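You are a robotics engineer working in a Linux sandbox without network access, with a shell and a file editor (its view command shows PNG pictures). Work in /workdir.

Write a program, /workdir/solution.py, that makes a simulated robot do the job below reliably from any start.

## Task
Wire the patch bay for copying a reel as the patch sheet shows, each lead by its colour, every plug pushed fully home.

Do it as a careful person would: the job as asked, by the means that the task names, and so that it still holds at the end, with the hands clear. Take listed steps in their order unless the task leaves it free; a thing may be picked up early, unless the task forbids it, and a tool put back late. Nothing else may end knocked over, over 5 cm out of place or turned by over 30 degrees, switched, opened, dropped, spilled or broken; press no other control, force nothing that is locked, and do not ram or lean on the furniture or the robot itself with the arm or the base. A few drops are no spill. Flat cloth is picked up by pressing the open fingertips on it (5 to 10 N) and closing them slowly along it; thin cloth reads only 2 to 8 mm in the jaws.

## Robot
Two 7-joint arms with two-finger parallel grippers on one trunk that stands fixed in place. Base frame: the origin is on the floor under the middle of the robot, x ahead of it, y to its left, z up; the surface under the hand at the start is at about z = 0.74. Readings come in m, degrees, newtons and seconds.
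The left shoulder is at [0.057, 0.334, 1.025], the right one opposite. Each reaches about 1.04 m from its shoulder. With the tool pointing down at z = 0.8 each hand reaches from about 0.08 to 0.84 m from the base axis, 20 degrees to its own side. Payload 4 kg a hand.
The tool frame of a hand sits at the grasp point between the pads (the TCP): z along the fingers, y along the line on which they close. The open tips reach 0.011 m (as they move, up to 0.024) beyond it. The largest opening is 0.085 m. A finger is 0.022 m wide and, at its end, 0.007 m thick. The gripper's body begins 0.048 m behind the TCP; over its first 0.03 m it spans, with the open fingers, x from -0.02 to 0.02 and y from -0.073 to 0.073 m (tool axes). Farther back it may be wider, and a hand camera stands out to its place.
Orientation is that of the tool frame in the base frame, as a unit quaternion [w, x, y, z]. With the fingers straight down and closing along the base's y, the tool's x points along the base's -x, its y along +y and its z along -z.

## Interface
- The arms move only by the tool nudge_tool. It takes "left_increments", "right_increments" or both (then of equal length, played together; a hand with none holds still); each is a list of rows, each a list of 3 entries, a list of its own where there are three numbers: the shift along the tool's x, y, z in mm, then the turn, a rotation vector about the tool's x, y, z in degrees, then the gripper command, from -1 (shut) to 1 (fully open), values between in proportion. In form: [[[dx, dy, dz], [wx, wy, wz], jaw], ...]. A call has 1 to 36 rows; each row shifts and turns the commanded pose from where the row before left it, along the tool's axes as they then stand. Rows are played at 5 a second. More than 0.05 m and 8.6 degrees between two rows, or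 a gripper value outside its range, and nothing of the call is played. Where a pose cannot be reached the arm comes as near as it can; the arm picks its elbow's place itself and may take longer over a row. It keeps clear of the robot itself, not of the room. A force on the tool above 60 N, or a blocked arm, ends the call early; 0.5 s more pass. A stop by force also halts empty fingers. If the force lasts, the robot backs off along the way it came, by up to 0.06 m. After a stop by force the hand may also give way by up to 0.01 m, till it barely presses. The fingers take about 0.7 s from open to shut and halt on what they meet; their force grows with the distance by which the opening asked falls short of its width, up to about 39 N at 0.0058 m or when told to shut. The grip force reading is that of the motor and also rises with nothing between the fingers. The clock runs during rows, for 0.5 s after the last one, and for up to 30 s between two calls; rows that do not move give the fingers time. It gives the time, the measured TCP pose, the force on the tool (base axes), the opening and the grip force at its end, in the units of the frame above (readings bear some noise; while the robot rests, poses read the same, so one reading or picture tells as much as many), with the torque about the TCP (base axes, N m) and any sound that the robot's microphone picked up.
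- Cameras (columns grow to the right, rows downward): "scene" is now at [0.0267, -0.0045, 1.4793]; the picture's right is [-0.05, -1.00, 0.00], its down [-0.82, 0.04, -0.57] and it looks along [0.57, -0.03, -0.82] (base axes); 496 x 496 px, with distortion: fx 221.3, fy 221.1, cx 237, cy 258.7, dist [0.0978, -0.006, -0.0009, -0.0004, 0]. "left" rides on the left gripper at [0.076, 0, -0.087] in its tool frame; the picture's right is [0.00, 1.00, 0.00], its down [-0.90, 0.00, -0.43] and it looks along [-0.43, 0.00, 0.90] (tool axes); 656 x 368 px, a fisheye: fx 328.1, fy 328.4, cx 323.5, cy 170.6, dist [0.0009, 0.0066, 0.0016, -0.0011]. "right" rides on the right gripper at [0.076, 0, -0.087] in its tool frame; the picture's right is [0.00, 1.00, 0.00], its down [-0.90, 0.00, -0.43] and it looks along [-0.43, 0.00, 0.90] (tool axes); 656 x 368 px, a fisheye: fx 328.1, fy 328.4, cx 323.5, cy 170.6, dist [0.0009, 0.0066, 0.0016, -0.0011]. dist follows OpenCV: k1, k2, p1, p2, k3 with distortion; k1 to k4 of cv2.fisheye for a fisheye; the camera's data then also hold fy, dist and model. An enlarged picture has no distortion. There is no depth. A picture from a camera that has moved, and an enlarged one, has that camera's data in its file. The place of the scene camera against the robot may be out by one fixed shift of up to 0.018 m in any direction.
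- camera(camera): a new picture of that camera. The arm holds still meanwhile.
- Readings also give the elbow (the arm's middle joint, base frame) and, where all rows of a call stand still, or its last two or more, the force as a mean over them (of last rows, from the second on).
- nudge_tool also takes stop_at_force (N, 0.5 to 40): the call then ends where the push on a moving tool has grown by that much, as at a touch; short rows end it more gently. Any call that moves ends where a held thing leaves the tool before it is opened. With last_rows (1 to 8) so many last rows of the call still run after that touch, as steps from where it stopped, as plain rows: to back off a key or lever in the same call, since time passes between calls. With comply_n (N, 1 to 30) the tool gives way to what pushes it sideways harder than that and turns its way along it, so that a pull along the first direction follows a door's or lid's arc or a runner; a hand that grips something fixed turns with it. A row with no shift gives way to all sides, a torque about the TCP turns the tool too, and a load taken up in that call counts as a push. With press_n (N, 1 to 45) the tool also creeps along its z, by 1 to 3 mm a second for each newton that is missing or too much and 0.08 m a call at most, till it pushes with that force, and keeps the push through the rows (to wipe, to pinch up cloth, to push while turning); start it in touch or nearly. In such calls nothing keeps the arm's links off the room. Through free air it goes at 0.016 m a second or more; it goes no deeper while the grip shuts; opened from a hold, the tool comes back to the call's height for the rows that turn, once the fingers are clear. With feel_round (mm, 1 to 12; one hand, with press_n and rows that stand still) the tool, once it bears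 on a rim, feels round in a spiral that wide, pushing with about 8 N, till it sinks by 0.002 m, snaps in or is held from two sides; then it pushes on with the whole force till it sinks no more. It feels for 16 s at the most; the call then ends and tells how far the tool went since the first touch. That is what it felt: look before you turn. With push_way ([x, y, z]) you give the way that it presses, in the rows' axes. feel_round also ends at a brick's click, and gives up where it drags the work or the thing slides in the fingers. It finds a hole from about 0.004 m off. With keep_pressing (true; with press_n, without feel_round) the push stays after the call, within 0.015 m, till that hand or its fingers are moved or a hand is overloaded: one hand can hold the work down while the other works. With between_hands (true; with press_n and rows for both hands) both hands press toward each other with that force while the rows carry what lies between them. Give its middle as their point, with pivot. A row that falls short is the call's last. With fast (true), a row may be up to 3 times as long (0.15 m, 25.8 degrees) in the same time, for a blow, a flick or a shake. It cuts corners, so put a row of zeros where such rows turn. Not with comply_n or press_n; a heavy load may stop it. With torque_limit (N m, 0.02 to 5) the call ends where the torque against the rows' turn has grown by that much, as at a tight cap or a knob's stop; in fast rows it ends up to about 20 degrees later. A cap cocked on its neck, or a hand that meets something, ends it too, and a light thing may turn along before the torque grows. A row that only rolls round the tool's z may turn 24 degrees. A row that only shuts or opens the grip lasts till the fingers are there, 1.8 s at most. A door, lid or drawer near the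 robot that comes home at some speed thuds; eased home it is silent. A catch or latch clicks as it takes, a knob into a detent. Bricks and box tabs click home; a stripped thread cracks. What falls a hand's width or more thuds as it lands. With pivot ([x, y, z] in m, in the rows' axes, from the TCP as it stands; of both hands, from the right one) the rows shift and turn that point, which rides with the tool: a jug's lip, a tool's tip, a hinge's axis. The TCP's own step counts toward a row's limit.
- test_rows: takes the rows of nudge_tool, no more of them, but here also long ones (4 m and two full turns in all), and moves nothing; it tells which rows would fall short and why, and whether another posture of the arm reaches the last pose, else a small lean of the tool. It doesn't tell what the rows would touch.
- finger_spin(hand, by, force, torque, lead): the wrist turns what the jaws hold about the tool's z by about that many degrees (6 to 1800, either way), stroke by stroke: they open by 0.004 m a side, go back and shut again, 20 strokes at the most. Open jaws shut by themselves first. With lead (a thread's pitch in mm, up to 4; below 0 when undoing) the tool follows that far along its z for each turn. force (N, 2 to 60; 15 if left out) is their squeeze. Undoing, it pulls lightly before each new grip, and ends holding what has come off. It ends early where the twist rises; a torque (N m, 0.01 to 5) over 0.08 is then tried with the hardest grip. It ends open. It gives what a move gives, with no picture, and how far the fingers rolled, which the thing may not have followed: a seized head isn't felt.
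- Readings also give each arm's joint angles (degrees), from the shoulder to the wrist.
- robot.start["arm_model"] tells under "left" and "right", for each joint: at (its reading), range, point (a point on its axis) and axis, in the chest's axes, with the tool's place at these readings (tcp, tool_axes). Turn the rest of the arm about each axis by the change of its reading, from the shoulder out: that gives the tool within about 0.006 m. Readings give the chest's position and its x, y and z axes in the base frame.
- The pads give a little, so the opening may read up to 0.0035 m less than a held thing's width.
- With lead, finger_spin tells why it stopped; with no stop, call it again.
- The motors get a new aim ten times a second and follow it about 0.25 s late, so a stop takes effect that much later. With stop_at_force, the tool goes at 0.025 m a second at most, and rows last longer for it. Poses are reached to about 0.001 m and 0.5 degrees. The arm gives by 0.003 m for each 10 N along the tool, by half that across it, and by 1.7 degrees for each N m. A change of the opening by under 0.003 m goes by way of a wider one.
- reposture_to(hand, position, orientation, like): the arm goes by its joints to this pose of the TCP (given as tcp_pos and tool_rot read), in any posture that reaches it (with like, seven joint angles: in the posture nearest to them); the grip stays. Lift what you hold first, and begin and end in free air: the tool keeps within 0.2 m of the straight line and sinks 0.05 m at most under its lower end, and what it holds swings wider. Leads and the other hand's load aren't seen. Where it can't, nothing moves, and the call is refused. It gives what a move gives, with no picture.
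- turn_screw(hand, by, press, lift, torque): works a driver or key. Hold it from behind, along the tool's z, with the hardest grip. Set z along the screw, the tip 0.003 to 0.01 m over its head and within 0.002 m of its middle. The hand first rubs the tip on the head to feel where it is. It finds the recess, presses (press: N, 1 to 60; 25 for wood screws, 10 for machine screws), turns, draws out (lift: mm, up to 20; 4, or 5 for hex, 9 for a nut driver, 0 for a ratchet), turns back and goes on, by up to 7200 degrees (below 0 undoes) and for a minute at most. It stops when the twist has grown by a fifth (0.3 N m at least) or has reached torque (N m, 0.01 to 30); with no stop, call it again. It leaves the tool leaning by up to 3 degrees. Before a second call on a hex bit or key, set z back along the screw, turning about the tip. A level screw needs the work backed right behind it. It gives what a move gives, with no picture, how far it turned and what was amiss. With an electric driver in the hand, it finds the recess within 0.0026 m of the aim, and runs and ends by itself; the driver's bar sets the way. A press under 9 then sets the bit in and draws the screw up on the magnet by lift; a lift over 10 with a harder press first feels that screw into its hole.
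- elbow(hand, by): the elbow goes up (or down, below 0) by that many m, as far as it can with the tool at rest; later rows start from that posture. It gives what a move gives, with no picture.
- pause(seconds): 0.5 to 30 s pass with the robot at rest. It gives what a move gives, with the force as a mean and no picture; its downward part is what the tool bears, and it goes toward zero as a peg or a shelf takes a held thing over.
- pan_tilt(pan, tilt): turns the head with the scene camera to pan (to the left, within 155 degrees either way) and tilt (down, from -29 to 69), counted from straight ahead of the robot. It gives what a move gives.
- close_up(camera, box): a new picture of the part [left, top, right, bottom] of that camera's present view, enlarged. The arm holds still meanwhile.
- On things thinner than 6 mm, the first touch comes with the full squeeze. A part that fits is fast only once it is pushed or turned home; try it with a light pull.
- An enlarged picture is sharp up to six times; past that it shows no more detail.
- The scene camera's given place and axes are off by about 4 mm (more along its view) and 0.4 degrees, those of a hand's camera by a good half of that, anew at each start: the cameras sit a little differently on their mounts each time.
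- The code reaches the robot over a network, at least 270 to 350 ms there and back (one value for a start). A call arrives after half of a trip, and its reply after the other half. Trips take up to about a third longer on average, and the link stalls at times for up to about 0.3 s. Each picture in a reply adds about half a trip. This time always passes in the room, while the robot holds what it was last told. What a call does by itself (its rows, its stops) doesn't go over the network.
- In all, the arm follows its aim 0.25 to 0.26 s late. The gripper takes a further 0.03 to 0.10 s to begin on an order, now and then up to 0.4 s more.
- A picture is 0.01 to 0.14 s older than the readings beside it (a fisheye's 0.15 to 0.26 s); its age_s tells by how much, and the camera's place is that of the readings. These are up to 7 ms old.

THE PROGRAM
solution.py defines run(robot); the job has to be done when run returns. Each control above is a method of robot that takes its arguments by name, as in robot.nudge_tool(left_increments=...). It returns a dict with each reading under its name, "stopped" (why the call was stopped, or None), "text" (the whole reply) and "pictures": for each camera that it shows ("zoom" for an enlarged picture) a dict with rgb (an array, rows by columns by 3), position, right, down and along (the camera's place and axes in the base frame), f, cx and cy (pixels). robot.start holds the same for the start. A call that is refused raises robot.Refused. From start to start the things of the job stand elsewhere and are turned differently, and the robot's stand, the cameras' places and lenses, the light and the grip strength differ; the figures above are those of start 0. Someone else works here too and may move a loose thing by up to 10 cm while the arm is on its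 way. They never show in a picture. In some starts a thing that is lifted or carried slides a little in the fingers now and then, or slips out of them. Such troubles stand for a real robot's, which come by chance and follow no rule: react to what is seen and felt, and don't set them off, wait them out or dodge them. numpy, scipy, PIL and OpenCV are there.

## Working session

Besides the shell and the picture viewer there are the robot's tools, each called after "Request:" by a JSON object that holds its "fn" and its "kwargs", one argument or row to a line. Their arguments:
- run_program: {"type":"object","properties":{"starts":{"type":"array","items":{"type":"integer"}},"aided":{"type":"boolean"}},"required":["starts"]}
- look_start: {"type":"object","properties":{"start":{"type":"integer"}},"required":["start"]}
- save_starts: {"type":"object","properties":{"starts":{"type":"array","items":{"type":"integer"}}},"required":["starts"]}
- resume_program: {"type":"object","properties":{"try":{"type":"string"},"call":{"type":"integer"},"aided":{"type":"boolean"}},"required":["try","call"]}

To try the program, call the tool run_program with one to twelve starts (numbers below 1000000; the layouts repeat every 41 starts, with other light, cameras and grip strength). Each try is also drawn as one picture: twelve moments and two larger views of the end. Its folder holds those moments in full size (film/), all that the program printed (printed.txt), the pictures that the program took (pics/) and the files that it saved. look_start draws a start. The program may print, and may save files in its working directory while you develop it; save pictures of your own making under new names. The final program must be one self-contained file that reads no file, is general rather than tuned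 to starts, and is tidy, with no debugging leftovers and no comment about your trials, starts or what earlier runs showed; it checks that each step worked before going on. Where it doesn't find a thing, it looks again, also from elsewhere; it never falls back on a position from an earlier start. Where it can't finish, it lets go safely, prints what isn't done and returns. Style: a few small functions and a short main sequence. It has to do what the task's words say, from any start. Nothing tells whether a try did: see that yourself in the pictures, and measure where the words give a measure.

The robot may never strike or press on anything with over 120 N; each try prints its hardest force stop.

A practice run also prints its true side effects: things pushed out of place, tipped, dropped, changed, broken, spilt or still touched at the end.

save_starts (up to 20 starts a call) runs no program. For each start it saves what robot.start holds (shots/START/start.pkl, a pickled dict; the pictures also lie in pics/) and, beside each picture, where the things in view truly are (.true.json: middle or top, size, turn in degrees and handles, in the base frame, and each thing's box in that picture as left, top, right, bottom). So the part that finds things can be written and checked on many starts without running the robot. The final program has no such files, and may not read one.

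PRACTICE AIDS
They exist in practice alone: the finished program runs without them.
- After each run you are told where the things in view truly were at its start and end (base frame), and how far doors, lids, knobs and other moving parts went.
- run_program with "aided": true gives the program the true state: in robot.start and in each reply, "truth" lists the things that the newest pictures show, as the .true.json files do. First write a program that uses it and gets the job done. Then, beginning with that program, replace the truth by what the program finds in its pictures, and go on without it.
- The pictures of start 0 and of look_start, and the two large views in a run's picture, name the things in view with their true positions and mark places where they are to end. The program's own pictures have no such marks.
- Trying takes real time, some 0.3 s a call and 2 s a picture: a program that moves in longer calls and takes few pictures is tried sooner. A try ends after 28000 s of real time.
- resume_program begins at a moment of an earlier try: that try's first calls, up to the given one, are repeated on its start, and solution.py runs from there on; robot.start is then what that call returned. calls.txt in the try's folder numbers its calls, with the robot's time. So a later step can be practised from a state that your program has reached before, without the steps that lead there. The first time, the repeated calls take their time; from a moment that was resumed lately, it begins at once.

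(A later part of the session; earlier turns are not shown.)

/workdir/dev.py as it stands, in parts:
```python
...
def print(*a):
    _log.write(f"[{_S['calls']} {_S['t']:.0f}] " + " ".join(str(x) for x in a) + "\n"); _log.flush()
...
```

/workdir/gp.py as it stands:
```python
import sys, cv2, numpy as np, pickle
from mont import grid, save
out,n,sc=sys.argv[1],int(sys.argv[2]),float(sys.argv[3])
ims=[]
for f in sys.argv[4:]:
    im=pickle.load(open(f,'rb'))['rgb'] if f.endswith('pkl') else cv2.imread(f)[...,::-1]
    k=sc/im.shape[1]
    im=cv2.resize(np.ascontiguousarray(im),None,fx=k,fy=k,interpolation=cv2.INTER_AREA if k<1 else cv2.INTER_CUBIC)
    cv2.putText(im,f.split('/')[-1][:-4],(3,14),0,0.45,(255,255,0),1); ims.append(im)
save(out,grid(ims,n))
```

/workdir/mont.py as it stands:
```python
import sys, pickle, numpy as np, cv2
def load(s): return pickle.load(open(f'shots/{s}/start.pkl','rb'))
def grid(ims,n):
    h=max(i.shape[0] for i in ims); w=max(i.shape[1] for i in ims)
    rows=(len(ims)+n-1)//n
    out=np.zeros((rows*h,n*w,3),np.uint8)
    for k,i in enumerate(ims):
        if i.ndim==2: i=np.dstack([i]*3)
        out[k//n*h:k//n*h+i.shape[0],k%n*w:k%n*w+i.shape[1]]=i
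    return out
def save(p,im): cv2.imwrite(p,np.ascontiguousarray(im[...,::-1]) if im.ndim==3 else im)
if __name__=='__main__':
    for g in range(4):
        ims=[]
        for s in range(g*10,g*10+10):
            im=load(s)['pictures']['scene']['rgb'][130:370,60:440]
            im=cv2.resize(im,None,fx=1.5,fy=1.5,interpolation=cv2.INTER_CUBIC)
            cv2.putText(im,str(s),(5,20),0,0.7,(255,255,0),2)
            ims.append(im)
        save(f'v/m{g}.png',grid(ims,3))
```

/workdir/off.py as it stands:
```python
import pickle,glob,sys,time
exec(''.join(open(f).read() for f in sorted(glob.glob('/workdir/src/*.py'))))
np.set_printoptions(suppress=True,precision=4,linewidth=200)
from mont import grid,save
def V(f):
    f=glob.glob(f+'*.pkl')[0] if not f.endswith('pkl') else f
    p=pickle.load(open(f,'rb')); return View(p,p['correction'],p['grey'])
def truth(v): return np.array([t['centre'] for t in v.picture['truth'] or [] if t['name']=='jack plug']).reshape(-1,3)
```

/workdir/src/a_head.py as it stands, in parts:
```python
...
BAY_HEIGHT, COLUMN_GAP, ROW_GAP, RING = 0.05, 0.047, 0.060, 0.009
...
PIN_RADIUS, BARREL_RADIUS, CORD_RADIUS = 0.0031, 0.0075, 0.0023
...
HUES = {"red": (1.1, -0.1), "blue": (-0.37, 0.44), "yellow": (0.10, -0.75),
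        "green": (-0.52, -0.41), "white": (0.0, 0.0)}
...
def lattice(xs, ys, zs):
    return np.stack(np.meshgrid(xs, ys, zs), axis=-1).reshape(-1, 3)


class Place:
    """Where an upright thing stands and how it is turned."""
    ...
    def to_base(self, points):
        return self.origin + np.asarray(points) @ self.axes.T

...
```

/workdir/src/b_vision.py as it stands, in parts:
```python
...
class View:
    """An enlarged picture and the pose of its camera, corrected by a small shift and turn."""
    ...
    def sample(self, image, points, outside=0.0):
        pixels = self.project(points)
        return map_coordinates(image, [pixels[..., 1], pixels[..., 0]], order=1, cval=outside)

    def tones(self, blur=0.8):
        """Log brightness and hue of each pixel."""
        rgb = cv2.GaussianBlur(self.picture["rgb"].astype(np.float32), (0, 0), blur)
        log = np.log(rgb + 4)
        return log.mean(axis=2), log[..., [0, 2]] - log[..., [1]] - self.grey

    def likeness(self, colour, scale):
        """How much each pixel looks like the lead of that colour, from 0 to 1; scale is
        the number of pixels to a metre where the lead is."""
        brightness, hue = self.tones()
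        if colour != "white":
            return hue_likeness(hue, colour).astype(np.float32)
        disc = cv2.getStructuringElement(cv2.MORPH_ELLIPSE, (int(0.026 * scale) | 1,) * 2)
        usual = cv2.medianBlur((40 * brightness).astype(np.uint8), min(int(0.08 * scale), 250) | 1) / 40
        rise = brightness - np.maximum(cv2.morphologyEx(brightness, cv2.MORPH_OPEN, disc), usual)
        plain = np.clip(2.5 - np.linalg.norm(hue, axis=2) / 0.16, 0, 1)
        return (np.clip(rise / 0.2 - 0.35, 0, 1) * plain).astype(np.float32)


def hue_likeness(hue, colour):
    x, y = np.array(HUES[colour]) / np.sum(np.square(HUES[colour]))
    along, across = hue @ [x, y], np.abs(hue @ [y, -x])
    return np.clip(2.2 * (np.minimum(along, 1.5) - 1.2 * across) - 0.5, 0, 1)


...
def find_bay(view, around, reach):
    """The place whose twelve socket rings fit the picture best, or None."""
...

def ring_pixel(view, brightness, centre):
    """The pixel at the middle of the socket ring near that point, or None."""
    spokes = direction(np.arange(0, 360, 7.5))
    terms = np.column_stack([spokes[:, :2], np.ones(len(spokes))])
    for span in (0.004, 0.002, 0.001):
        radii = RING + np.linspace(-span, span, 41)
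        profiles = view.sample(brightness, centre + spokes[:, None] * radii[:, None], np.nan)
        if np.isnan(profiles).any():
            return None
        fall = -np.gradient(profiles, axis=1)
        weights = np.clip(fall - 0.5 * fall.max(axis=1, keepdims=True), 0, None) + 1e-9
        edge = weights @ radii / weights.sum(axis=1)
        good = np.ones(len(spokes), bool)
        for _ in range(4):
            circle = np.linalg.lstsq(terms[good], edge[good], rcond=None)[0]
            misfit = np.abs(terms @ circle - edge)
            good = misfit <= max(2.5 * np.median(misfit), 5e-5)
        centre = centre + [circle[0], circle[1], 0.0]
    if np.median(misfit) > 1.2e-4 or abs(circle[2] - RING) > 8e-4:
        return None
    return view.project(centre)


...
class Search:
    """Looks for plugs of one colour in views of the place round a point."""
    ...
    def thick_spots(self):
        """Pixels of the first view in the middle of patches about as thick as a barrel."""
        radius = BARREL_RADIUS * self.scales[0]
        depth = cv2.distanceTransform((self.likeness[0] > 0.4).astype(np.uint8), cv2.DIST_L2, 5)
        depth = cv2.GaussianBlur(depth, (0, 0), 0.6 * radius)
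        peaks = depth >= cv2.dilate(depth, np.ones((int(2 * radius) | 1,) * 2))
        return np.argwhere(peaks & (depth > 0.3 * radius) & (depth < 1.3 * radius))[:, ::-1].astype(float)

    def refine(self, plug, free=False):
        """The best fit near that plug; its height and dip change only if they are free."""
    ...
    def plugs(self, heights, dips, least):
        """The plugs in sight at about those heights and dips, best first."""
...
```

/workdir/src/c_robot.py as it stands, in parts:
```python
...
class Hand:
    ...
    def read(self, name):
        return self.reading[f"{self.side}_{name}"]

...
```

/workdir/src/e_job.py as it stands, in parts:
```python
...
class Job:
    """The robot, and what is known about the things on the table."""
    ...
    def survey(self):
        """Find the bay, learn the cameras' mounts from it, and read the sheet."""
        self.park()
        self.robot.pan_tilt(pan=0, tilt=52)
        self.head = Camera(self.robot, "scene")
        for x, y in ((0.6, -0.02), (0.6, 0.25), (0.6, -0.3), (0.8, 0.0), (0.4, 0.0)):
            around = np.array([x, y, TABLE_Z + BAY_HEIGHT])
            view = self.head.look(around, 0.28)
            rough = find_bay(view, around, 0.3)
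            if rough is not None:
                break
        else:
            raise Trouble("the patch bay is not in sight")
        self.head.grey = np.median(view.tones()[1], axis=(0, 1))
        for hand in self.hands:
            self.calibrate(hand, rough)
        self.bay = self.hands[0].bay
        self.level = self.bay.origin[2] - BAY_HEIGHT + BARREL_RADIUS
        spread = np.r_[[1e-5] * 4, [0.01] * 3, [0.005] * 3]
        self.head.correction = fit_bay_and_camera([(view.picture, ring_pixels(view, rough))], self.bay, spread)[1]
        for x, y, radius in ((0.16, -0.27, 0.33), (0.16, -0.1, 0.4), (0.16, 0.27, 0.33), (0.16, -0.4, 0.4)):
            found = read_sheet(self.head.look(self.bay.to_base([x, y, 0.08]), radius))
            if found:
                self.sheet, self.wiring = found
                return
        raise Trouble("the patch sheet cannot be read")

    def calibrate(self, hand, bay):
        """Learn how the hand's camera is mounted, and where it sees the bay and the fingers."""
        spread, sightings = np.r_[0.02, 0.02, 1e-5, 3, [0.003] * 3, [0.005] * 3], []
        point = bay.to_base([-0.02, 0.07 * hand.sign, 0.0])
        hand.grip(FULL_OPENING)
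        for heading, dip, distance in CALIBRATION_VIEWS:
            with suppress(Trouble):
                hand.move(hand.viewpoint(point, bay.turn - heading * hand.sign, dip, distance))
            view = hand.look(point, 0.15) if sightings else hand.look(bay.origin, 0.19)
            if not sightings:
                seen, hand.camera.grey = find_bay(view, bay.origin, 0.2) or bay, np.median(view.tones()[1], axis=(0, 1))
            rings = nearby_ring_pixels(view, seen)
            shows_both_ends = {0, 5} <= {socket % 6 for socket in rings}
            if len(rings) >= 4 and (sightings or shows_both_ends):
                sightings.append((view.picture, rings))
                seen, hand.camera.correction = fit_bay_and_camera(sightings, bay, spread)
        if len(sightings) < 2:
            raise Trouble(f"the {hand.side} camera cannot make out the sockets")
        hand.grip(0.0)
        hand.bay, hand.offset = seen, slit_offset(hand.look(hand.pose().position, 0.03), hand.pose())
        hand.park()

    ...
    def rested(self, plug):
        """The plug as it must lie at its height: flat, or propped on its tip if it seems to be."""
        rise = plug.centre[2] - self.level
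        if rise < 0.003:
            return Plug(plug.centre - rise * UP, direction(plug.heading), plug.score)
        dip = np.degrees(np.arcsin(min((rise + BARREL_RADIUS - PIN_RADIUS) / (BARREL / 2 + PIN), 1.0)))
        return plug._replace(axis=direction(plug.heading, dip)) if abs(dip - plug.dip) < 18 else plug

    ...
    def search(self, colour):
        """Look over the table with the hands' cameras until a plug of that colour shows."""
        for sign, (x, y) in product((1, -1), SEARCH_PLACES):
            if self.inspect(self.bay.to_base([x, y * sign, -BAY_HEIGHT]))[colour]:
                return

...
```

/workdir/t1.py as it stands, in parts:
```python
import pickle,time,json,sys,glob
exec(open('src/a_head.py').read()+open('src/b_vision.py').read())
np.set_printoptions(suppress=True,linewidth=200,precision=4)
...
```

```bash
cd /workdir && ./br.sh 029_start39,029_start6,029_start31,029_start17,029_start28,029_start34 | cut -c1-1500
```

```text
029_start39
@46 t79 yellow | @53take l h-71 s0.89 t30 | to 3 h175 | p2 home 31.1 snap | @93take l h108 s0.98 t-78 b7 | to 11 h175 | p2 home 19.6 snap | @122 t252 REACH left hand : row 5 (row 5: joint 4 at its end (1 is at the shoulder); short by 0.01 m and 1.0 d
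@127 t261 blue | @132take r h90 s0.94 t30 | to 2 h175 | p2 home 30.6 snap | lay_anew | @178  {'heard': 'pop'} None | to 2 h175 | p2 home 33.6 snap | @212take r h-125 s0.96 t-78 | to 8 h175 | p4 home 22.3 snap
@255 t556 red | @260take l h-112 s0.99 t30 | to 0 h175 | p2 home 32.1 snap | @304take l h69 s0.96 t-80 a-0.031 | put_down | @317 t710 !! moved | @328take l h126 s0.97 t-78 | to 10 h175 | p2 home 23.3  | p0 home 26.9  | sweep | p2 home 26.7  | sweep | p2 home 25.9  | sweep | p2 home 18.6 snap
@450 t952 green | @454 t960 !! no green plug can be found that a hand can grip | @464 t975 !! no green plug can be found that a hand can grip
@470 t981 white | @479take l h-54 s0.95 t30 | to 7 h175 | p2 home 30.8  | p0 home 36.7  | sweep | p3 home 33.0 snap | @559take r h149 d17 s0.94 t-78 | to 5 h258 | p2 home 21.5 snap
@594 t1235 green | @598 t1243 !! no green plug can be found that a hand can grip | @608 t1257 !! no green plug can be found that a hand can grip | @618 t1274 !! no green plug can be found that a hand can grip | @624 t1279 Not plugged in: green
029_start6
@46 t80 blue | @51take r h54 s0.98 t80 | put_down | @62 t132 !! moved
@68 t140 yellow | @73take l h-103 s0.98 t30 | to 3 h175 | p2 home 31.8 snap | lay_anew | @124  {'heard': 'pop'} None | to 3 h185 | p2 home 33.4 snap | @158take r h-116 s0.98 t-78 b-7 | to 11 h155 | p4 home 20.5 snap
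@200 t447 blue | @205take l h73 s0.98 t80 | put_down | @217 t504 !! moved | @236take l h61 s0.98 t80 | put_down | @249 t596 !! moved | @268take l h61 s0.99 t80 a0.035 | put_down | @280 t684 !! moved | @291take l h66 s0.98 t80 a-0.031 | put_down | @303 t754 !! moved | @316take r h69 s0.98 t30 b7 | to 2 h175 | p2 home 32.1 snap | @355take r h-106 s0.98 t-80 a0.035 | put_down | @368 t926 !! moved
@374 t934 red | @379take l h-107 s0.99 t30 | to 0 h175 | p2 home 32.8 snap | @418take l h152 s0.97 t-78 | to 10 h175 | p4 home 21.2 snap
@461 t1115 green | @466take r h118 s0.97 t30 b-7 | to 4 h185 | p2 home 33.2 snap | @511take r h-76 s0.99 t-78 | to 6 h185 | p4 home 19.2 snap
@553 t1306 white | @558take l h-104 s0.96 t80 | put_down | @570 t1366 !! moved | @585take l h-88 s0.95 t30 | to 7 h185 | p2 home 33.3 snap | @628take r h112 s0.95 t-78 | to 5 h258 | p4 home 22.4 snap
@672 t1569 blue | @677take r h-157 s0.96 t-78 | to 8 h185 | p8 home 19.5 snap | @731  {} stopped in row 6 (right hand): force | @731 t1668 FORCE right [4.4, -0.3, 1.6] [0.4467, 0.0237, 0.8405] | @739 t1687 The bay is wired.
029_start31
@46 t75 blue | @51take r h72 s0.98 t30 b7 | to 2 h185 | p2 home 31.9 snap | @92take r h-105 s0.98 t-78 | to 8 h185 | p2 home 18.4 snap
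@123 t242 yellow | @128take l h-63 s0.99 t80 | put_down | @141 t295 !! moved | @156take l h-69 s0.99 t80 | put_down | @169 t363 !! moved | @188take r h-57 s0.99 t80 | put_down | @201 t445 !! moved | @220take r h-55 s0.98 t80 | put_down | @233 t533 !! moved | @250take l h-25 s0.98 t80 | put_down | @261 t612 !! moved | @272take l h-79 s0.99 t30 b-7 | to 3 h175 | p2 home 35.7  | p0 home 37.0  | sweep | p3 home 33.3 snap | @344take l h133 d20 s0.98 t-78 | to 11 h175 | p4 home 20.4 snap
@385 t851 green | @390take r h74 s0.99 t30 | to 4 h195 | p2 home 32.3 snap | @432take r h-82 s0.98 t-78 | to 6 h185 | p2 home 18.5 snap
@463 t1021 red | @468take l h-84 s0.98 t30 | to 0 h175 | p2 home 31.3 snap | @504take l h157 s0.98 t-78 | to 10 h175 | p2 home 24.0  | p0 home 26.3  | sweep | p2 home 24.1  | sweep | p2 home 27.1  | sweep | p2 home 26.3  | sweep | p2 home 23.0 snap
@646 t1372 white | @651take l h-104 s0.96 t80 | put_down | @664 t1432 !! moved | @679take l h-85 s0.98 t30 | to 7 h175 | p2 home 31.5 snap | @721take r h101 s0.97 t-78 | to 5 h258 | p2 home 22.0 snap | @752 t1618 The bay is wired.
029_start17
@46 t80 blue | @51take r h91 s0.99 t30 | to 2 h185 | p2 home 31.5 snap | @86take r h-105 s0.97 t-78 | to 8 h175 | p2 home 20.1 snap
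@118 t238 yellow | @125take l h-111 s0.97 t30 | to 3 h175 | put_down | p12 @195 t410 !! the pin does not find its socket | @212take l h-90 s0.99 t30 | to 3 h175 | p2 home 31.1 snap | @249take l h145 d10 s0.99 t-78 | to 11 h175 | p2 home 21.3 snap | @278 t593 REACH left hand : row 5 (row 5: joint 4 at its end (1 is at the shoulder); short by 0.009 m and 1.0 
@283 t603 green | @288take r h72 s0.98 t30 | to 4 h195 | p2 home 33.0 snap | @329take r h-77 s0.99 t-78 | to 6 h185 | p2 home 20.4 snap
@363 t772 red | @368take l h-77 s0.99 t30 | to 0 h175 | p2 home 31.3 snap | @407take l h160 s0.98 t-78 | to 10 h175 | p2 home 20.9 snap | @434  {} stopped in row 4 (left hand): force
@442 t946 white | @447take l h-83 s0.98 t30 | to 7 h175 | put_down | p11 @512 t1102 !! the pin does not find its socket | @531take r h46 s0.97 t30 | to 5 h175 | p2 home 30.9 snap | @570take r h-129 d12 s0.96 t-78 | to 7 h185 | p2 home 20.7 snap | @598  {} stopped in row 7 (right hand): force | @606 t1306 The bay is wired.
029_start28
@46 t86 yellow | @51take l h-105 s0.98 t30 | to 3 h175 | p2 home 31.6 snap | lay_anew | @102  {'heard': 'pop'} None | to 3 h175 | p3 home 33.1 snap | @144take l h125 s0.97 t-78 | to 11 h175 | p2 home 20.0 snap
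@180 t388 blue | @185take r h62 s0.98 t80 | put_down | @198 t442 !! moved | @209take l h67 s0.98 t80 | put_down | @222 t506 !! moved | @241take l h56 s0.98 t80 | put_down | @254 t595 !! moved | @271take r h54 s0.98 t30 | to 2 h175 | p2 home 32.9 snap | @312take r h-108 s0.97 t-78 | to 8 h185 | p2 home 20.5 snap
@344 t791 red | @349take l h-93 s0.99 t30 | to 0 h175 | p2 home 31.9 snap | @392take l h134 s0.97 t-78 | to 10 h175 | p2 home 19.6 snap | @425  {} stopped in row 7 (left hand): force
@433 t969 green | @438take r h100 s0.99 t30 | to 4 h185 | p2 home 32.1 snap | @479take r h-100 s0.98 t-78 | to 6 h185 | p2 home 22.2 snap
@513 t1140 white | @518take l h-88 s0.97 t30 | to 7 h175 | p2 home 30.9 snap | @562take r h106 s0.94 t-78 | to 5 h258 | p2 home 22.7 snap | @598 t1321 The bay is wired.
029_start34
@46 t78 yellow | @51take l h-96 s0.98 t30 | to 3 h175 | p2 home 31.6 snap | @91take l h113 s0.97 t-78 | to 11 h175 | p2 home 21.0 snap
@125 t245 blue | @130take r h78 s0.97 t30 | to 2 h175 | p2 home 29.8 snap | @171take r h-113 s0.94 t-78 | to 8 h185 | p2 home 22.6 snap
@207 t410 red | @212take l h-122 s0.98 t80 | put_down | @225 t465 !! moved | @240take l h-97 s0.98 t30 | to 0 h175 | p2 home 32.0 snap | @282take l h110 s0.96 t-78 | to 10 h175 | p2 home 25.4  | p0 home 22.7 snap | @324  {} stopped in row 7 (left hand): force
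@332 t663 green | @337take r h121 s0.98 t80 | put_down | @350 t719 !! moved | @365take r h90 s0.98 t30 | to 4 h185 | p2 home 32.6 snap | @403take r h-106 s0.96 t-78 | to 6 h185 | p10 home 36.7  | p0 home 23.3 snap
@487 t956 white | @492take l h-11 s0.96 t30 | to 7 h175 | p2 home 34.9  | p0 home 37.6  | sweep | p3 home 33.7 snap | @573take r h134 d11 s0.97 t-78 | to 5 h258 | p2 home 25.3  | p0 home 27.6  | sweep | p2 home 27.9  | sweep | p2 home 24.8 snap | @666 t1289 The bay is wired.
```

```bash
cd /workdir && ./br.sh 029_start9,029_start22,029_start33,029_start35,029_start37,029_start38 | cut -c1-1500 | grep -v -E '^@[0-9]+ t[0-9]+ \w+ \| @[0-9]+take [^|]*\| to [^|]*\| p[234] home [0-9.]* snap \| @[0-9]+take [^|]*\| to [^|]*\| p[234] home [0-9.]* snap$'; awk -F'[][ ]' '$2>=446 && $2<=465' runs/029_start39/log.txt | cut -c1-400
```

```text
029_start9
@126 t251 yellow | @131take l h-61 s0.98 t80 | put_down | @142 t302 !! moved | @153take l h-74 s0.98 t30 | to 3 h175 | p2 home 32.3 snap | @192take l h100 s0.98 t-78 | to 11 h175 | p2 home 19.5 snap
@381 t813 white | @386take l h-83 s0.97 t30 | to 7 h175 | p2 home 30.4 snap | @427take r h106 s0.96 t-78 | to 5 h258 | p2 home 19.9 snap | @462 t996 The bay is wired.
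029_start22 | @28 t50 REACH right hand : row 12 (row 12: joint 4 at its end (1 is at the shoulder); short by 0.01 m and 2. | @28 t50 SHORT right ([ 0.4267 -0.2124 0.9477] h17 d48) for ([ 0.4349 -0.1796 0.9287] h9 d45) [ -90 -19 -87 1
@136 t248 yellow | @141take r h-81 s0.98 t80 | put_down | @154 t305 !! moved | @167take l h-76 s0.98 t30 | to 3 h175 | p2 home 31.3 snap | @204take l h112 s0.98 t-78 | to 11 h175 | p2 home 21.1 snap
@412 t841 white | @417take l h-93 s0.96 t30 | to 7 h175 | p4 home 33.1 snap | @469take r h96 s0.97 t-78 | @473 t974 !! the white plug has moved | @486take r h96 s0.97 t-78 | to 5 h258 | @495 t1032 REACH right hand : row 5 (row 5: joint 1, 6 at its end (1 is at the shoulder); short by 0.02 m and 6 | @495 t1032 SHORT right ([ 0.5339 -0.2721 0.9218] h78 d26) for ([ 0.5808 -0.2861 0.9177] h438 d12) [-176 -60 -12 | put_down | @501 t1072 !! the right hand did not get where it was sent | @512take r h-130 s0.96 t-78 | to 5 h258 | p8 home 36.9  | p0 home 23.7 snap | @583 t1202 The bay is wired.
029_start33
@139 t274 yellow | @144take l h-109 s0.99 t80 | put_down | @157 t329 !! moved | @168take l h-90 s0.99 t30 | to 3 h175 | @175  {'heard': 'thud'} None | p2 home 32.0 snap | @209take l h118 s0.98 t-78 | to 11 h175 | p3 home 22.5 snap
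@420 t899 white | @425take l h-108 s0.98 t80 | put_down | @438 t961 !! moved | @453take l h-85 s0.97 t30 | to 7 h175 | p2 home 32.2  | p0 home 36.6  | sweep | p3 home 33.0 snap | @530take l h103 s0.95 t-80 | put_down | @543 t1188 !! moved | @554take r h-111 s0.97 t-78 b-7 | to 5 h258 | p2 home 21.6 snap | @587 t1285 The bay is wired.
029_start35
@124 t255 yellow | @129take l h-78 s0.99 t30 | to 3 h175 | p2 home 32.1 snap | @169take l h84 s0.98 t-80 a0.035 | put_down | @181 t404 !! moved | @192take l h119 s0.98 t-78 | to 11 h175 | p2 home 19.8 snap
@226 t497 red | @231take l h-68 s0.98 t30 | to 0 h175 | p2 home 31.4 snap | @269take l h138 s0.98 t-78 | to 10 h175 | p4 home 23.1  | p0 home 27.8  | sweep | p2 home 27.8  | sweep | p2 home 26.9  | sweep | p2 home 21.8 snap | @393  {} stopped in row 7 (left hand): force
@483 t1023 white | @488take l h-86 s0.97 t30 | @495 t1048 FORCE left [-0.9, 1.2, 4.1] [0.7594, 0.2373, 0.7615] | to 7 h175 | p2 home 33.4 snap | @532take r h75 s0.96 t-68 | to 5 h258 | p2 home 22.7 snap | @564 t1211 The bay is wired.
029_start37
@46 t82 blue | @51take r h75 s0.98 t30 | to 2 h185 | p2 home 31.9 snap | @92take r h-111 d11 s0.96 t-78 | to 8 h185 | p3 home 40.3  | p0 home 22.7 snap
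@143 t278 yellow | @148take l h-73 s0.99 t30 | to 3 h175 | p2 home 32.7 snap | @188take l h101 s0.99 t-80 a0.035 | put_down | @200 t424 !! moved | @211take l h126 s0.96 t-78 | to 11 h175 | p10 home 17.2 snap
@366 t748 green | @371take r h73 s0.98 t30 | to 4 h185 | p2 home 33.5  | p0 home 37.1  | sweep | p2 home 35.7  | sweep | p2 home 33.0 snap | @468take r h-93 s0.98 t-78 | to 6 h185 | p2 home 19.5 snap
@503 t1024 white | @508take l h-73 s0.98 t30 | to 7 h175 | p2 home 32.4 snap | @548take r h111 s0.96 t-68 | to 5 h258 | p2 home 25.3 snap | @583 t1209 The bay is wired.
029_start38
@127 t253 blue | @132take r h90 s0.98 t30 | to 2 h175 | p2 home 32.6 snap | @172take r h-86 d10 s0.94 t-78 | to 8 h185 | p3 home 38.8  | p0 home 24.7 snap
@391 t799 white | @396take l h-101 s0.98 t30 | to 7 h175 | p2 home 31.6 snap | @439take r h55 s0.98 t-68 | to 5 h258 | p2 home 26.3 snap | @473 t985 The bay is wired.
[447 952]   pic 080_scan_s
[448 952]   pic 081_scan_s
[449 952]   pic 082_scan_s
[450 952]   pic 083_scan_s
[450 952] > advance [green]
[450 952] > inspect [[ 0.5951 -0.412   0.7475]]
[452 958]   pic 084_inspect_r
[454 960]   pic 085_inspect_r
[454 960] < inspect {} cpu 1.0
[454 960]   options []
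[454 960] ! advance no green plug can be found that a hand can grip
[454 960] Trying again: no green plug can be found that a hand can grip
[454 960] > scan []
[457 966]   pic 086_scan_s
[458 966]   pic 087_scan_s
[459 966]   pic 088_scan_s
[460 966]   pic 089_scan_s
[460 966] > advance [green]
[460 966] > inspect [[ 0.5951 -0.4119  0.7475]]
[462 973]   pic 090_inspect_r
[464 975]   pic 091_inspect_r
[464 975] < inspect {} cpu 1.3
[464 975]   options []
[464 975] ! advance no green plug can be found that a hand can grip
[464 975] Trying again: no green plug can be found that a hand can grip
[464 975] > scan []
```

```bash
cd /workdir && R=runs/029_start39; python gp.py v/a.png 3 460 $R/083_scan_s.pkl $R/084_inspect_r.pkl $R/085_inspect_r.pkl; grep '  cal' $R/log.txt
```

```text
[26 50]   cal Place([ 0.6059 -0.1409  0.79  ] 0.02) [-0.001   0.0019 -0.0001  0.0008  0.0007 -0.0018] [-0.0426 -0.0964] slit 0.5
[41 79]   cal Place([ 0.6065 -0.141   0.79  ] -0.09) [ 0.004  -0.0012  0.0065 -0.0037 -0.0051 -0.003 ] [ 0.0057 -0.0044] slit 0.6
```

View /workdir/v/a.png

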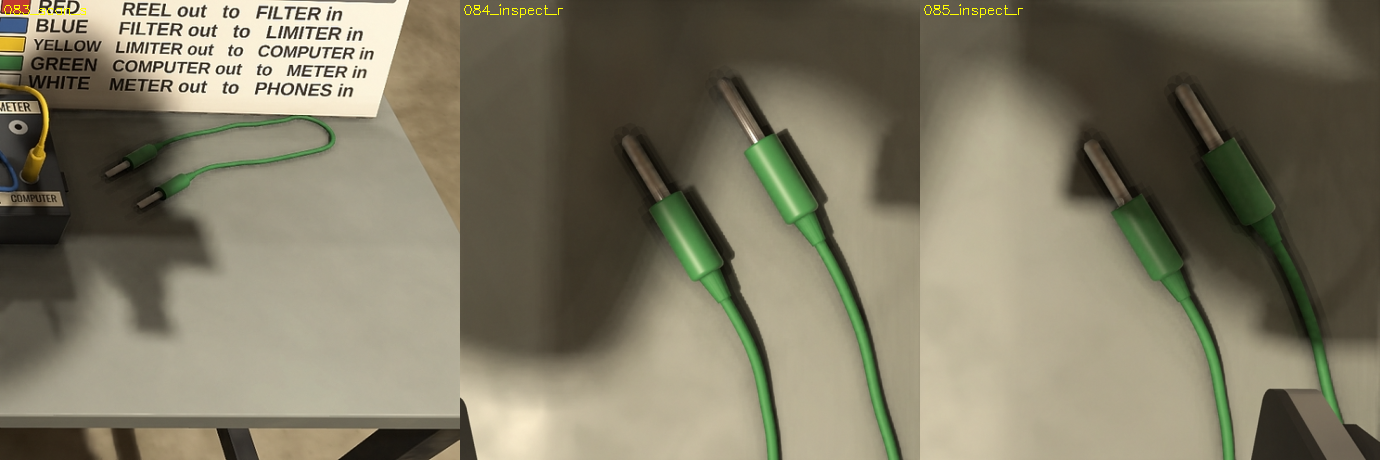

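```bash
cd /workdir && cat > t16.py <<'E'
from off import *
for n in ('084','085'):
    v=V(f'runs/029_start39/{n}'); b,h=v.tones()
    for c,a in (([0.595,-0.4119,0.7475],0),):
        T=truth(v); 
    print(n,'median hue',np.median(h,axis=(0,1)),v.grey)
    g=(h[...,0]<-0.25); print(' green hue',np.percentile(h[g],[10,50,90],axis=0).T, 'like',np.percentile(hue_likeness(h[g],'green'),[10,50,90]))
vs=[V('runs/029_start39/084'),V('runs/029_start39/085')]
s=Search(vs,'green',vs[0].picture['point']); print(s.thick_spots())
ps=s.plugs(0.7475+np.arange(0,0.11,0.004),[-25,0,25,50,75],0.1); print(ps)
cv2.imwrite('v/a.png',np.hstack([(255*l).astype(np.uint8) for l in s.likeness]))
E
python t16.py; python gp.py v/b.png 3 400 runs/029_start39/008_survey_r.pkl runs/029_start39/002_survey_l.pkl runs/029_start39/001_survey_s.pkl
```

```text
084 median hue [ 0.0567 -0.1991] [ 0.0057 -0.0044]
 green hue [[-0.5661 -0.511  -0.3486]
 [-0.6414 -0.603  -0.5054]] like [0.7255 1.     1.    ]
085 median hue [ 0.0484 -0.1832] [ 0.0057 -0.0044]
 green hue [[-0.5413 -0.4405 -0.3309]
 [-0.7237 -0.6193 -0.5456]] like [0.5501 1.     1.    ]
[]
[]
```

View /workdir/v/b.png

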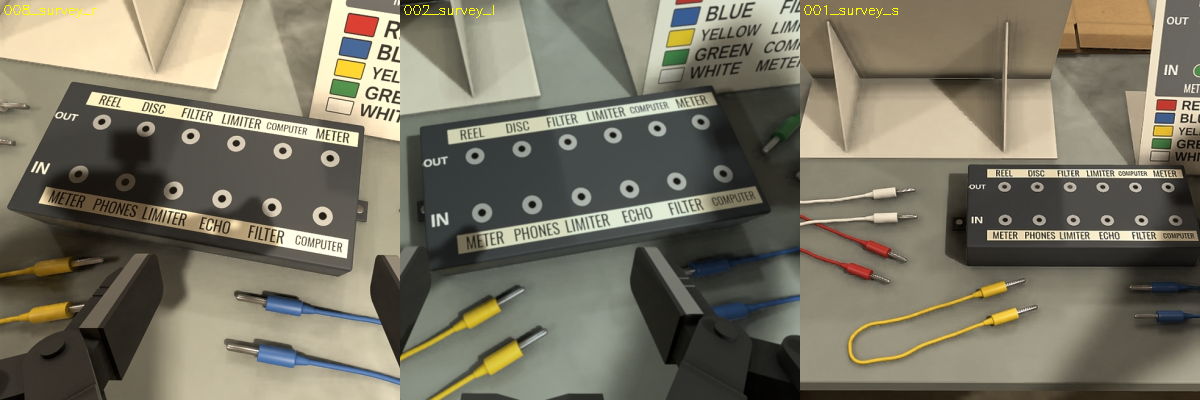

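View /workdir/v/a.png

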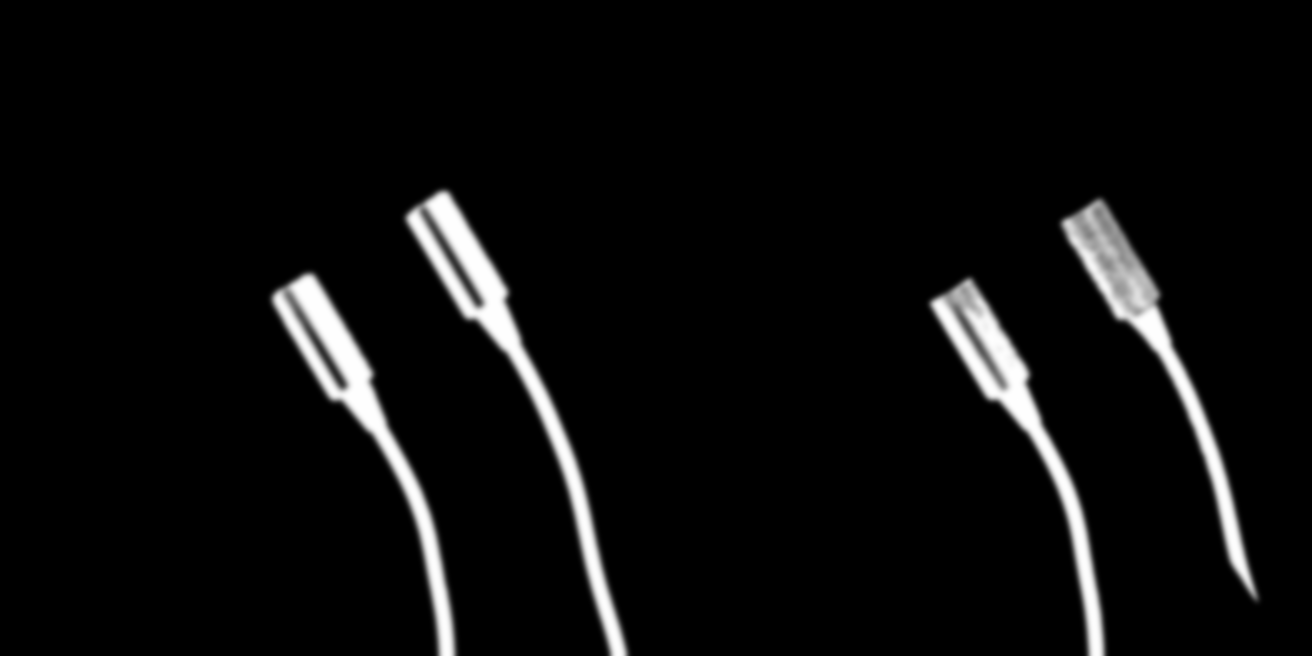

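```bash
cd /workdir && cat > t17.py <<'E'
from off import *
import re
H={c:[] for c in HUES}; H2={c:[] for c in HUES}
for run in sorted(glob.glob('runs/02[69]_*')):
    log=open(run+'/log.txt').read()
    m=re.search(r'cal Place\(\[([^]]*)\] (\S+)\)',log); bay=Place(*map(float,m[1].split()),float(m[2]))
    out=run[5:]
    for side,first in (('l','002'),('r','008')):
        v=V(f'{run}/{first}'); v0=View(v.picture); h=v0.tones()[1]
        pts=bay.to_base(lattice(np.linspace(-0.17,-0.09,9),np.linspace(-0.15,0.15,31),[-0.05]))
        strip=np.array([np.nanmedian(v0.sample(h[...,i],pts,np.nan)) for i in (0,1)])
        fs=sorted(glob.glob(f'{run}/*_inspect_{side}.pkl'))
        meds=np.array([np.median(View(V(f).picture).tones()[1],axis=(0,1)) for f in fs[:12]]); grey=V(fs[0]).grey
        out+=f' | {side} old {np.round(grey,2)} strip {np.round(strip,2)} table {np.round(np.median(meds,axis=0),2)}'
        for m in re.finditer(r'> take \[(\w)\w+, G\(P\(\[([^]]*)\].*, (\w+)\]\n(?:.*\n)*?.*pic (\S+)',log):
            if m[1]!=side: continue
            w=View(V(f'{run}/{m[4]}').picture,V(f'{run}/{m[4]}').picture['correction']); hh=w.tones(2)[1]; p=np.array(m[2].split(),float)+lattice([-.003,0,.003],[-.003,0,.003],[0])
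            hue=np.array([np.median(w.sample(hh[...,i],p)) for i in (0,1)]); H[m[3]].append(hue-grey); H2[m[3]].append(hue-strip)
    print(out)
for c in HUES:
    for h in (H,H2):
        a=np.array(h[c]); print(c,len(a),np.round(np.percentile(a,[0,5,50,95,100],axis=0).T,2).tolist(), np.round(np.percentile(hue_likeness(a,c),[0,5,20]),2) if c!='white' else '')
E
python t17.py
```

```text
026_start1 | l old [ 0.02 -0.11] strip [ 0.02 -0.11] table [ 0.02 -0.13] | r old [-0.  -0.1] strip [-0.   -0.11] table [-0.   -0.11]
026_start10 | l old [ 0.02 -0.08] strip [ 0.02 -0.08] table [ 0.02 -0.08] | r old [ 0.02 -0.04] strip [ 0.02 -0.04] table [ 0.01 -0.05]
026_start12 | l old [ 0.05 -0.14] strip [ 0.05 -0.15] table [ 0.05 -0.15] | r old [ 0.04 -0.14] strip [ 0.03 -0.14] table [ 0.04 -0.16]
026_start14 | l old [ 0.01 -0.09] strip [ 0.01 -0.09] table [ 0.01 -0.09] | r old [ 0.02 -0.1 ] strip [ 0.02 -0.1 ] table [ 0.02 -0.1 ]
026_start19 | l old [ 0.02 -0.05] strip [ 0.02 -0.05] table [ 0.02 -0.05] | r old [ 0.01 -0.04] strip [ 0.01 -0.04] table [ 0.01 -0.04]
026_start25 | l old [ 0.02 -0.1 ] strip [ 0.01 -0.1 ] table [ 0.01 -0.1 ] | r old [ 0.02 -0.11] strip [ 0.02 -0.11] table [ 0.02 -0.12]
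026_start4 | l old [ 0.04 -0.11] strip [ 0.04 -0.11] table [ 0.03 -0.11] | r old [ 0.05 -0.12] strip [ 0.04 -0.12] table [ 0.05 -0.13]
026_start8 | l old [-0.04 -0.1 ] strip [-0.05 -0.1 ] table [-0.05 -0.1 ] | r old [ 0.01 -0.12] strip [ 0.01 -0.13] table [ 0.   -0.12]
029_start17 | l old [ 0.04 -0.13] strip [ 0.04 -0.13] table [ 0.03 -0.12] | r old [ 0.05 -0.18] strip [ 0.04 -0.18] table [ 0.05 -0.19]
029_start22 | l old [ 0.02 -0.1 ] strip [ 0.02 -0.11] table [ 0.01 -0.11] | r old [ 0.01 -0.09] strip [ 0.01 -0.11] table [ 0.01 -0.11]
029_start28 | l old [ 0.06 -0.12] strip [ 0.07 -0.12] table [ 0.06 -0.12] | r old [ 0.06 -0.12] strip [ 0.06 -0.12] table [ 0.05 -0.12]
029_start31 | l old [ 0.02 -0.13] strip [ 0.02 -0.13] table [ 0.02 -0.14] | r old [ 0.02 -0.1 ] strip [ 0.01 -0.1 ] table [ 0.01 -0.1 ]
029_start33 | l old [ 0.06 -0.12] strip [ 0.06 -0.12] table [ 0.06 -0.12] | r old [ 0.1  -0.14] strip [ 0.09 -0.14] table [ 0.1  -0.15]
029_start34 | l old [ 0.11 -0.14] strip [ 0.1  -0.14] table [ 0.11 -0.15] | r old [ 0.03 -0.07] strip [ 0.02 -0.06] table [ 0.02 -0.07]
029_start35 | l old [ 0.  -0.1] strip [ 0.  -0.1] table [ 0.   -0.11] | r old [ 0.09 -0.15] strip [ 0.08 -0.15] table [ 0.08 -0.16]
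029_start37 | l old [ 0.02 -0.07] strip [ 0.01 -0.06] table [ 0.01 -0.07] | r old [-0.02 -0.06] strip [-0.03 -0.06] table [-0.03 -0.06]
029_start38 | l old [ 0.03 -0.08] strip [ 0.02 -0.08] table [ 0.02 -0.09] | r old [ 0.06 -0.12] strip [ 0.06 -0.12] table [ 0.06 -0.13]
029_start39 | l old [-0.04 -0.1 ] strip [-0.04 -0.1 ] table [-0.05 -0.1 ] | r old [ 0.01 -0.  ] strip [ 0.05 -0.17] table [ 0.06 -0.18]
029_start6 | l old [-0.02 -0.08] strip [-0.02 -0.07] table [-0.02 -0.07] | r old [ 0.01 -0.08] strip [ 0.01 -0.08] table [ 0.   -0.08]
029_start9 | l old [ 0.07 -0.08] strip [ 0.07 -0.08] table [ 0.07 -0.09] | r old [ 0.12 -0.11] strip [ 0.11 -0.11] table [ 0.11 -0.12]
red 44 [[0.82, 0.88, 0.99, 1.13, 1.21], [-0.1, -0.06, -0.03, -0.01, 0.0]] [0.94 1.   1.  ]
red 44 [[0.82, 0.88, 1.0, 1.14, 1.21], [-0.1, -0.07, -0.03, -0.01, 0.0]] [0.95 1.   1.  ]
blue 54 [[-0.44, -0.42, -0.33, -0.22, -0.2], [0.26, 0.36, 0.47, 0.51, 0.53]] [0.67 0.79 1.  ]
blue 54 [[-0.43, -0.41, -0.33, -0.22, -0.19], [0.36, 0.39, 0.47, 0.51, 0.53]] [0.63 0.79 1.  ]
yellow 55 [[0.05, 0.13, 0.18, 0.19, 0.24], [-1.38, -1.31, -1.06, -0.83, -0.77]] [1. 1. 1.]
yellow 55 [[0.04, 0.13, 0.18, 0.19, 0.24], [-1.38, -1.31, -1.06, -0.83, -0.77]] [1. 1. 1.]
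green 43 [[-0.61, -0.58, -0.51, -0.39, -0.38], [-0.51, -0.49, -0.42, -0.3, -0.27]] [0.94 1.   1.  ]
green 43 [[-0.6, -0.58, -0.51, -0.39, -0.37], [-0.51, -0.49, -0.42, -0.29, -0.27]] [0.95 1.   1.  ]
white 55 [[-0.03, 0.0, 0.03, 0.04, 0.1], [-0.19, -0.01, 0.01, 0.04, 0.07]] 
white 55 [[-0.03, 0.0, 0.03, 0.05, 0.06], [-0.02, -0.01, 0.01, 0.04, 0.08]] 
```

```bash
cd /workdir && cat > sub.py <<'E'
def sub(p, old, new):
    s=open(p).read(); assert s.count(old)==1,(p,old,s.count(old)); open(p,'w').write(s.replace(old,new))
E
python - <<'P'
from sub import sub
sub('src/b_vision.py','''def ring_pixel(view, brightness, centre):''','''def table_grey(view, bay):
    """The hue that the grey table has in front of the bay."""
    hue = View(view.picture).tones()[1]
    points = bay.to_base(lattice(np.linspace(-0.17, -0.09, 9), np.linspace(-0.15, 0.15, 31), [-BAY_HEIGHT]))
    return np.array([np.nanmedian(view.sample(hue[..., k], points, np.nan)) for k in (0, 1)])


def ring_pixel(view, brightness, centre):''')
sub('src/b_vision.py','''        """Pixels of the first view in the middle of patches about as thick as a barrel."""
        radius = BARREL_RADIUS * self.scales[0]
        depth = cv2.distanceTransform((self.likeness[0] > 0.4).astype(np.uint8), cv2.DIST_L2, 5)
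''','''        """Pixels of the first view in the middle of patches about as thick as a barrel, glints bridged."""
        radius = BARREL_RADIUS * self.scales[0]
        mask = cv2.morphologyEx((self.likeness[0] > 0.4).astype(np.uint8), cv2.MORPH_CLOSE, disc(0.5 * radius))
        depth = cv2.distanceTransform(mask, cv2.DIST_L2, 5)
''')
sub('src/b_vision.py','''        disc = cv2.getStructuringElement(cv2.MORPH_ELLIPSE, (int(0.026 * scale) | 1,) * 2)
''','')
sub('src/b_vision.py','cv2.MORPH_OPEN, disc), usual)','cv2.MORPH_OPEN, disc(0.026 * scale)), usual)')
sub('src/b_vision.py','''def hue_likeness(hue, colour):''','''def disc(width):
    return cv2.getStructuringElement(cv2.MORPH_ELLIPSE, (int(width) | 1,) * 2)


def hue_likeness(hue, colour):''')
sub('src/e_job.py','self.head.grey = np.median(view.tones()[1], axis=(0, 1))','self.head.grey = table_grey(view, rough)')
sub('src/e_job.py','find_bay(view, bay.origin, 0.2) or bay, np.median(view.tones()[1], axis=(0, 1))','find_bay(view, bay.origin, 0.2) or bay, table_grey(view, bay)')
P
cat > t18.py <<'E'
# regression of inspect + scan detection: old (dir arg) against truth
import pickle,glob,sys,re
exec(''.join(open(f).read() for f in sorted(glob.glob(sys.argv[1]+'/*.py'))))
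np.set_printoptions(suppress=True,precision=4,linewidth=200)
def V(f):
    p=pickle.load(open(f,'rb')); return View(p,p['correction'],p['grey'])
def truth(v): return np.array([t['centre'] for t in v.picture['truth'] or [] if t['name']=='jack plug']).reshape(-1,3)
class J: level=0.7475
hit=miss=false=0
for run in sorted(glob.glob('runs/029_*')):
    log=open(run+'/log.txt').read()
    m=re.search(r'cal Place\(\[([^]]*)\] (\S+)\)',log); bay=Place(*map(float,m[1].split()),float(m[2]))
    grey={s:table_grey(V(glob.glob(f'{run}/{n}*')[0]),bay) for s,n in (('l','002'),('r','008'))} if 'table_grey' in globals() else None
    fs=sorted(glob.glob(run+'/*_inspect_*.pkl'))
    for a,b in zip(fs[::2],fs[1::2]):
        vs=[V(a),V(b)]; point=vs[0].picture['point']; T=truth(vs[1]); found=[]
        if grey:
            for v in vs: v.grey=grey[a[-5]]
        for c in HUES:
            s=Search(vs,c,point)
            found+=[(c,p) for p in (s.refine(Job.rested(J,p)) for p in s.plugs(0.7475+np.arange(0,0.11,0.004),[-25,0,25,50,75],0.55)) if p.score>0.65]
        for t in T:
            if np.linalg.norm((t-point)[:2])<0.05 and t[2]<0.79:
                if any(np.linalg.norm(p.centre+0.009*p.axis-t)<0.006 for c,p in found): hit+=1
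                else: miss+=1; print('miss',a,t,point)
        for c,p in found:
            if np.linalg.norm(T-p.centre-0.009*p.axis,axis=1).min()>0.008: false+=1; print('false',a,c,p.centre,round(p.score,2),round(p.dip))
print(sys.argv[1],hit,miss,false)
E
(OMP_NUM_THREADS=1 python t18.py old26 > o1.txt 2>&1 &) ; OMP_NUM_THREADS=1 python t18.py src > o2.txt 2>&1; sleep 15; tail -22 o1.txt; echo; tail -22 o2.txt
```

```text
false runs/029_start22/042_inspect_r.pkl yellow [ 0.454  -0.0353  0.7513] 0.84 -27
false runs/029_start31/027_inspect_r.pkl green [ 0.4717 -0.2516  0.7475] 0.68 0
miss runs/029_start39/043_inspect_r.pkl [ 0.516 -0.346  0.748] [ 0.5179 -0.3367  0.7475]
miss runs/029_start39/084_inspect_r.pkl [ 0.59  -0.405  0.747] [ 0.5951 -0.412   0.7475]
miss runs/029_start39/084_inspect_r.pkl [ 0.628 -0.383  0.747] [ 0.5951 -0.412   0.7475]
miss runs/029_start39/090_inspect_r.pkl [ 0.59  -0.405  0.747] [ 0.5951 -0.4119  0.7475]
miss runs/029_start39/090_inspect_r.pkl [ 0.628 -0.383  0.747] [ 0.5951 -0.4119  0.7475]
miss runs/029_start39/115_inspect_r.pkl [ 0.59  -0.405  0.747] [ 0.5951 -0.4119  0.7475]
miss runs/029_start39/115_inspect_r.pkl [ 0.628 -0.383  0.747] [ 0.5951 -0.4119  0.7475]
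miss runs/029_start39/121_inspect_r.pkl [ 0.59  -0.405  0.747] [ 0.5951 -0.4118  0.7475]
miss runs/029_start39/121_inspect_r.pkl [ 0.628 -0.383  0.747] [ 0.5951 -0.4118  0.7475]
miss runs/029_start39/127_inspect_r.pkl [ 0.59  -0.405  0.747] [ 0.5951 -0.4118  0.7475]
miss runs/029_start39/127_inspect_r.pkl [ 0.628 -0.383  0.747] [ 0.5951 -0.4118  0.7475]
false runs/029_start6/058_inspect_r.pkl white [ 0.4991 -0.0867  0.7936] 0.69 26
old26 228 11 3

false runs/029_start17/027_inspect_r.pkl green [ 0.5258 -0.4101  0.7529] 0.84 -29
false runs/029_start22/042_inspect_r.pkl yellow [ 0.4539 -0.0354  0.7516] 0.85 -27
false runs/029_start28/027_inspect_l.pkl red [0.4667 0.335  0.7515] 0.65 60
false runs/029_start28/058_inspect_r.pkl white [ 0.4979 -0.0664  0.7927] 0.67 23
false runs/029_start31/027_inspect_r.pkl green [ 0.4717 -0.2516  0.7475] 0.68 0
false runs/029_start31/044_inspect_l.pkl white [0.4983 0.1342 0.7938] 0.69 27
false runs/029_start33/060_inspect_l.pkl white [0.6474 0.1342 0.7924] 0.68 0
false runs/029_start33/060_inspect_l.pkl white [0.6481 0.0587 0.7899] 0.66 1
false runs/029_start6/058_inspect_r.pkl white [ 0.4988 -0.0864  0.7945] 0.68 -12
src 239 0 9
```

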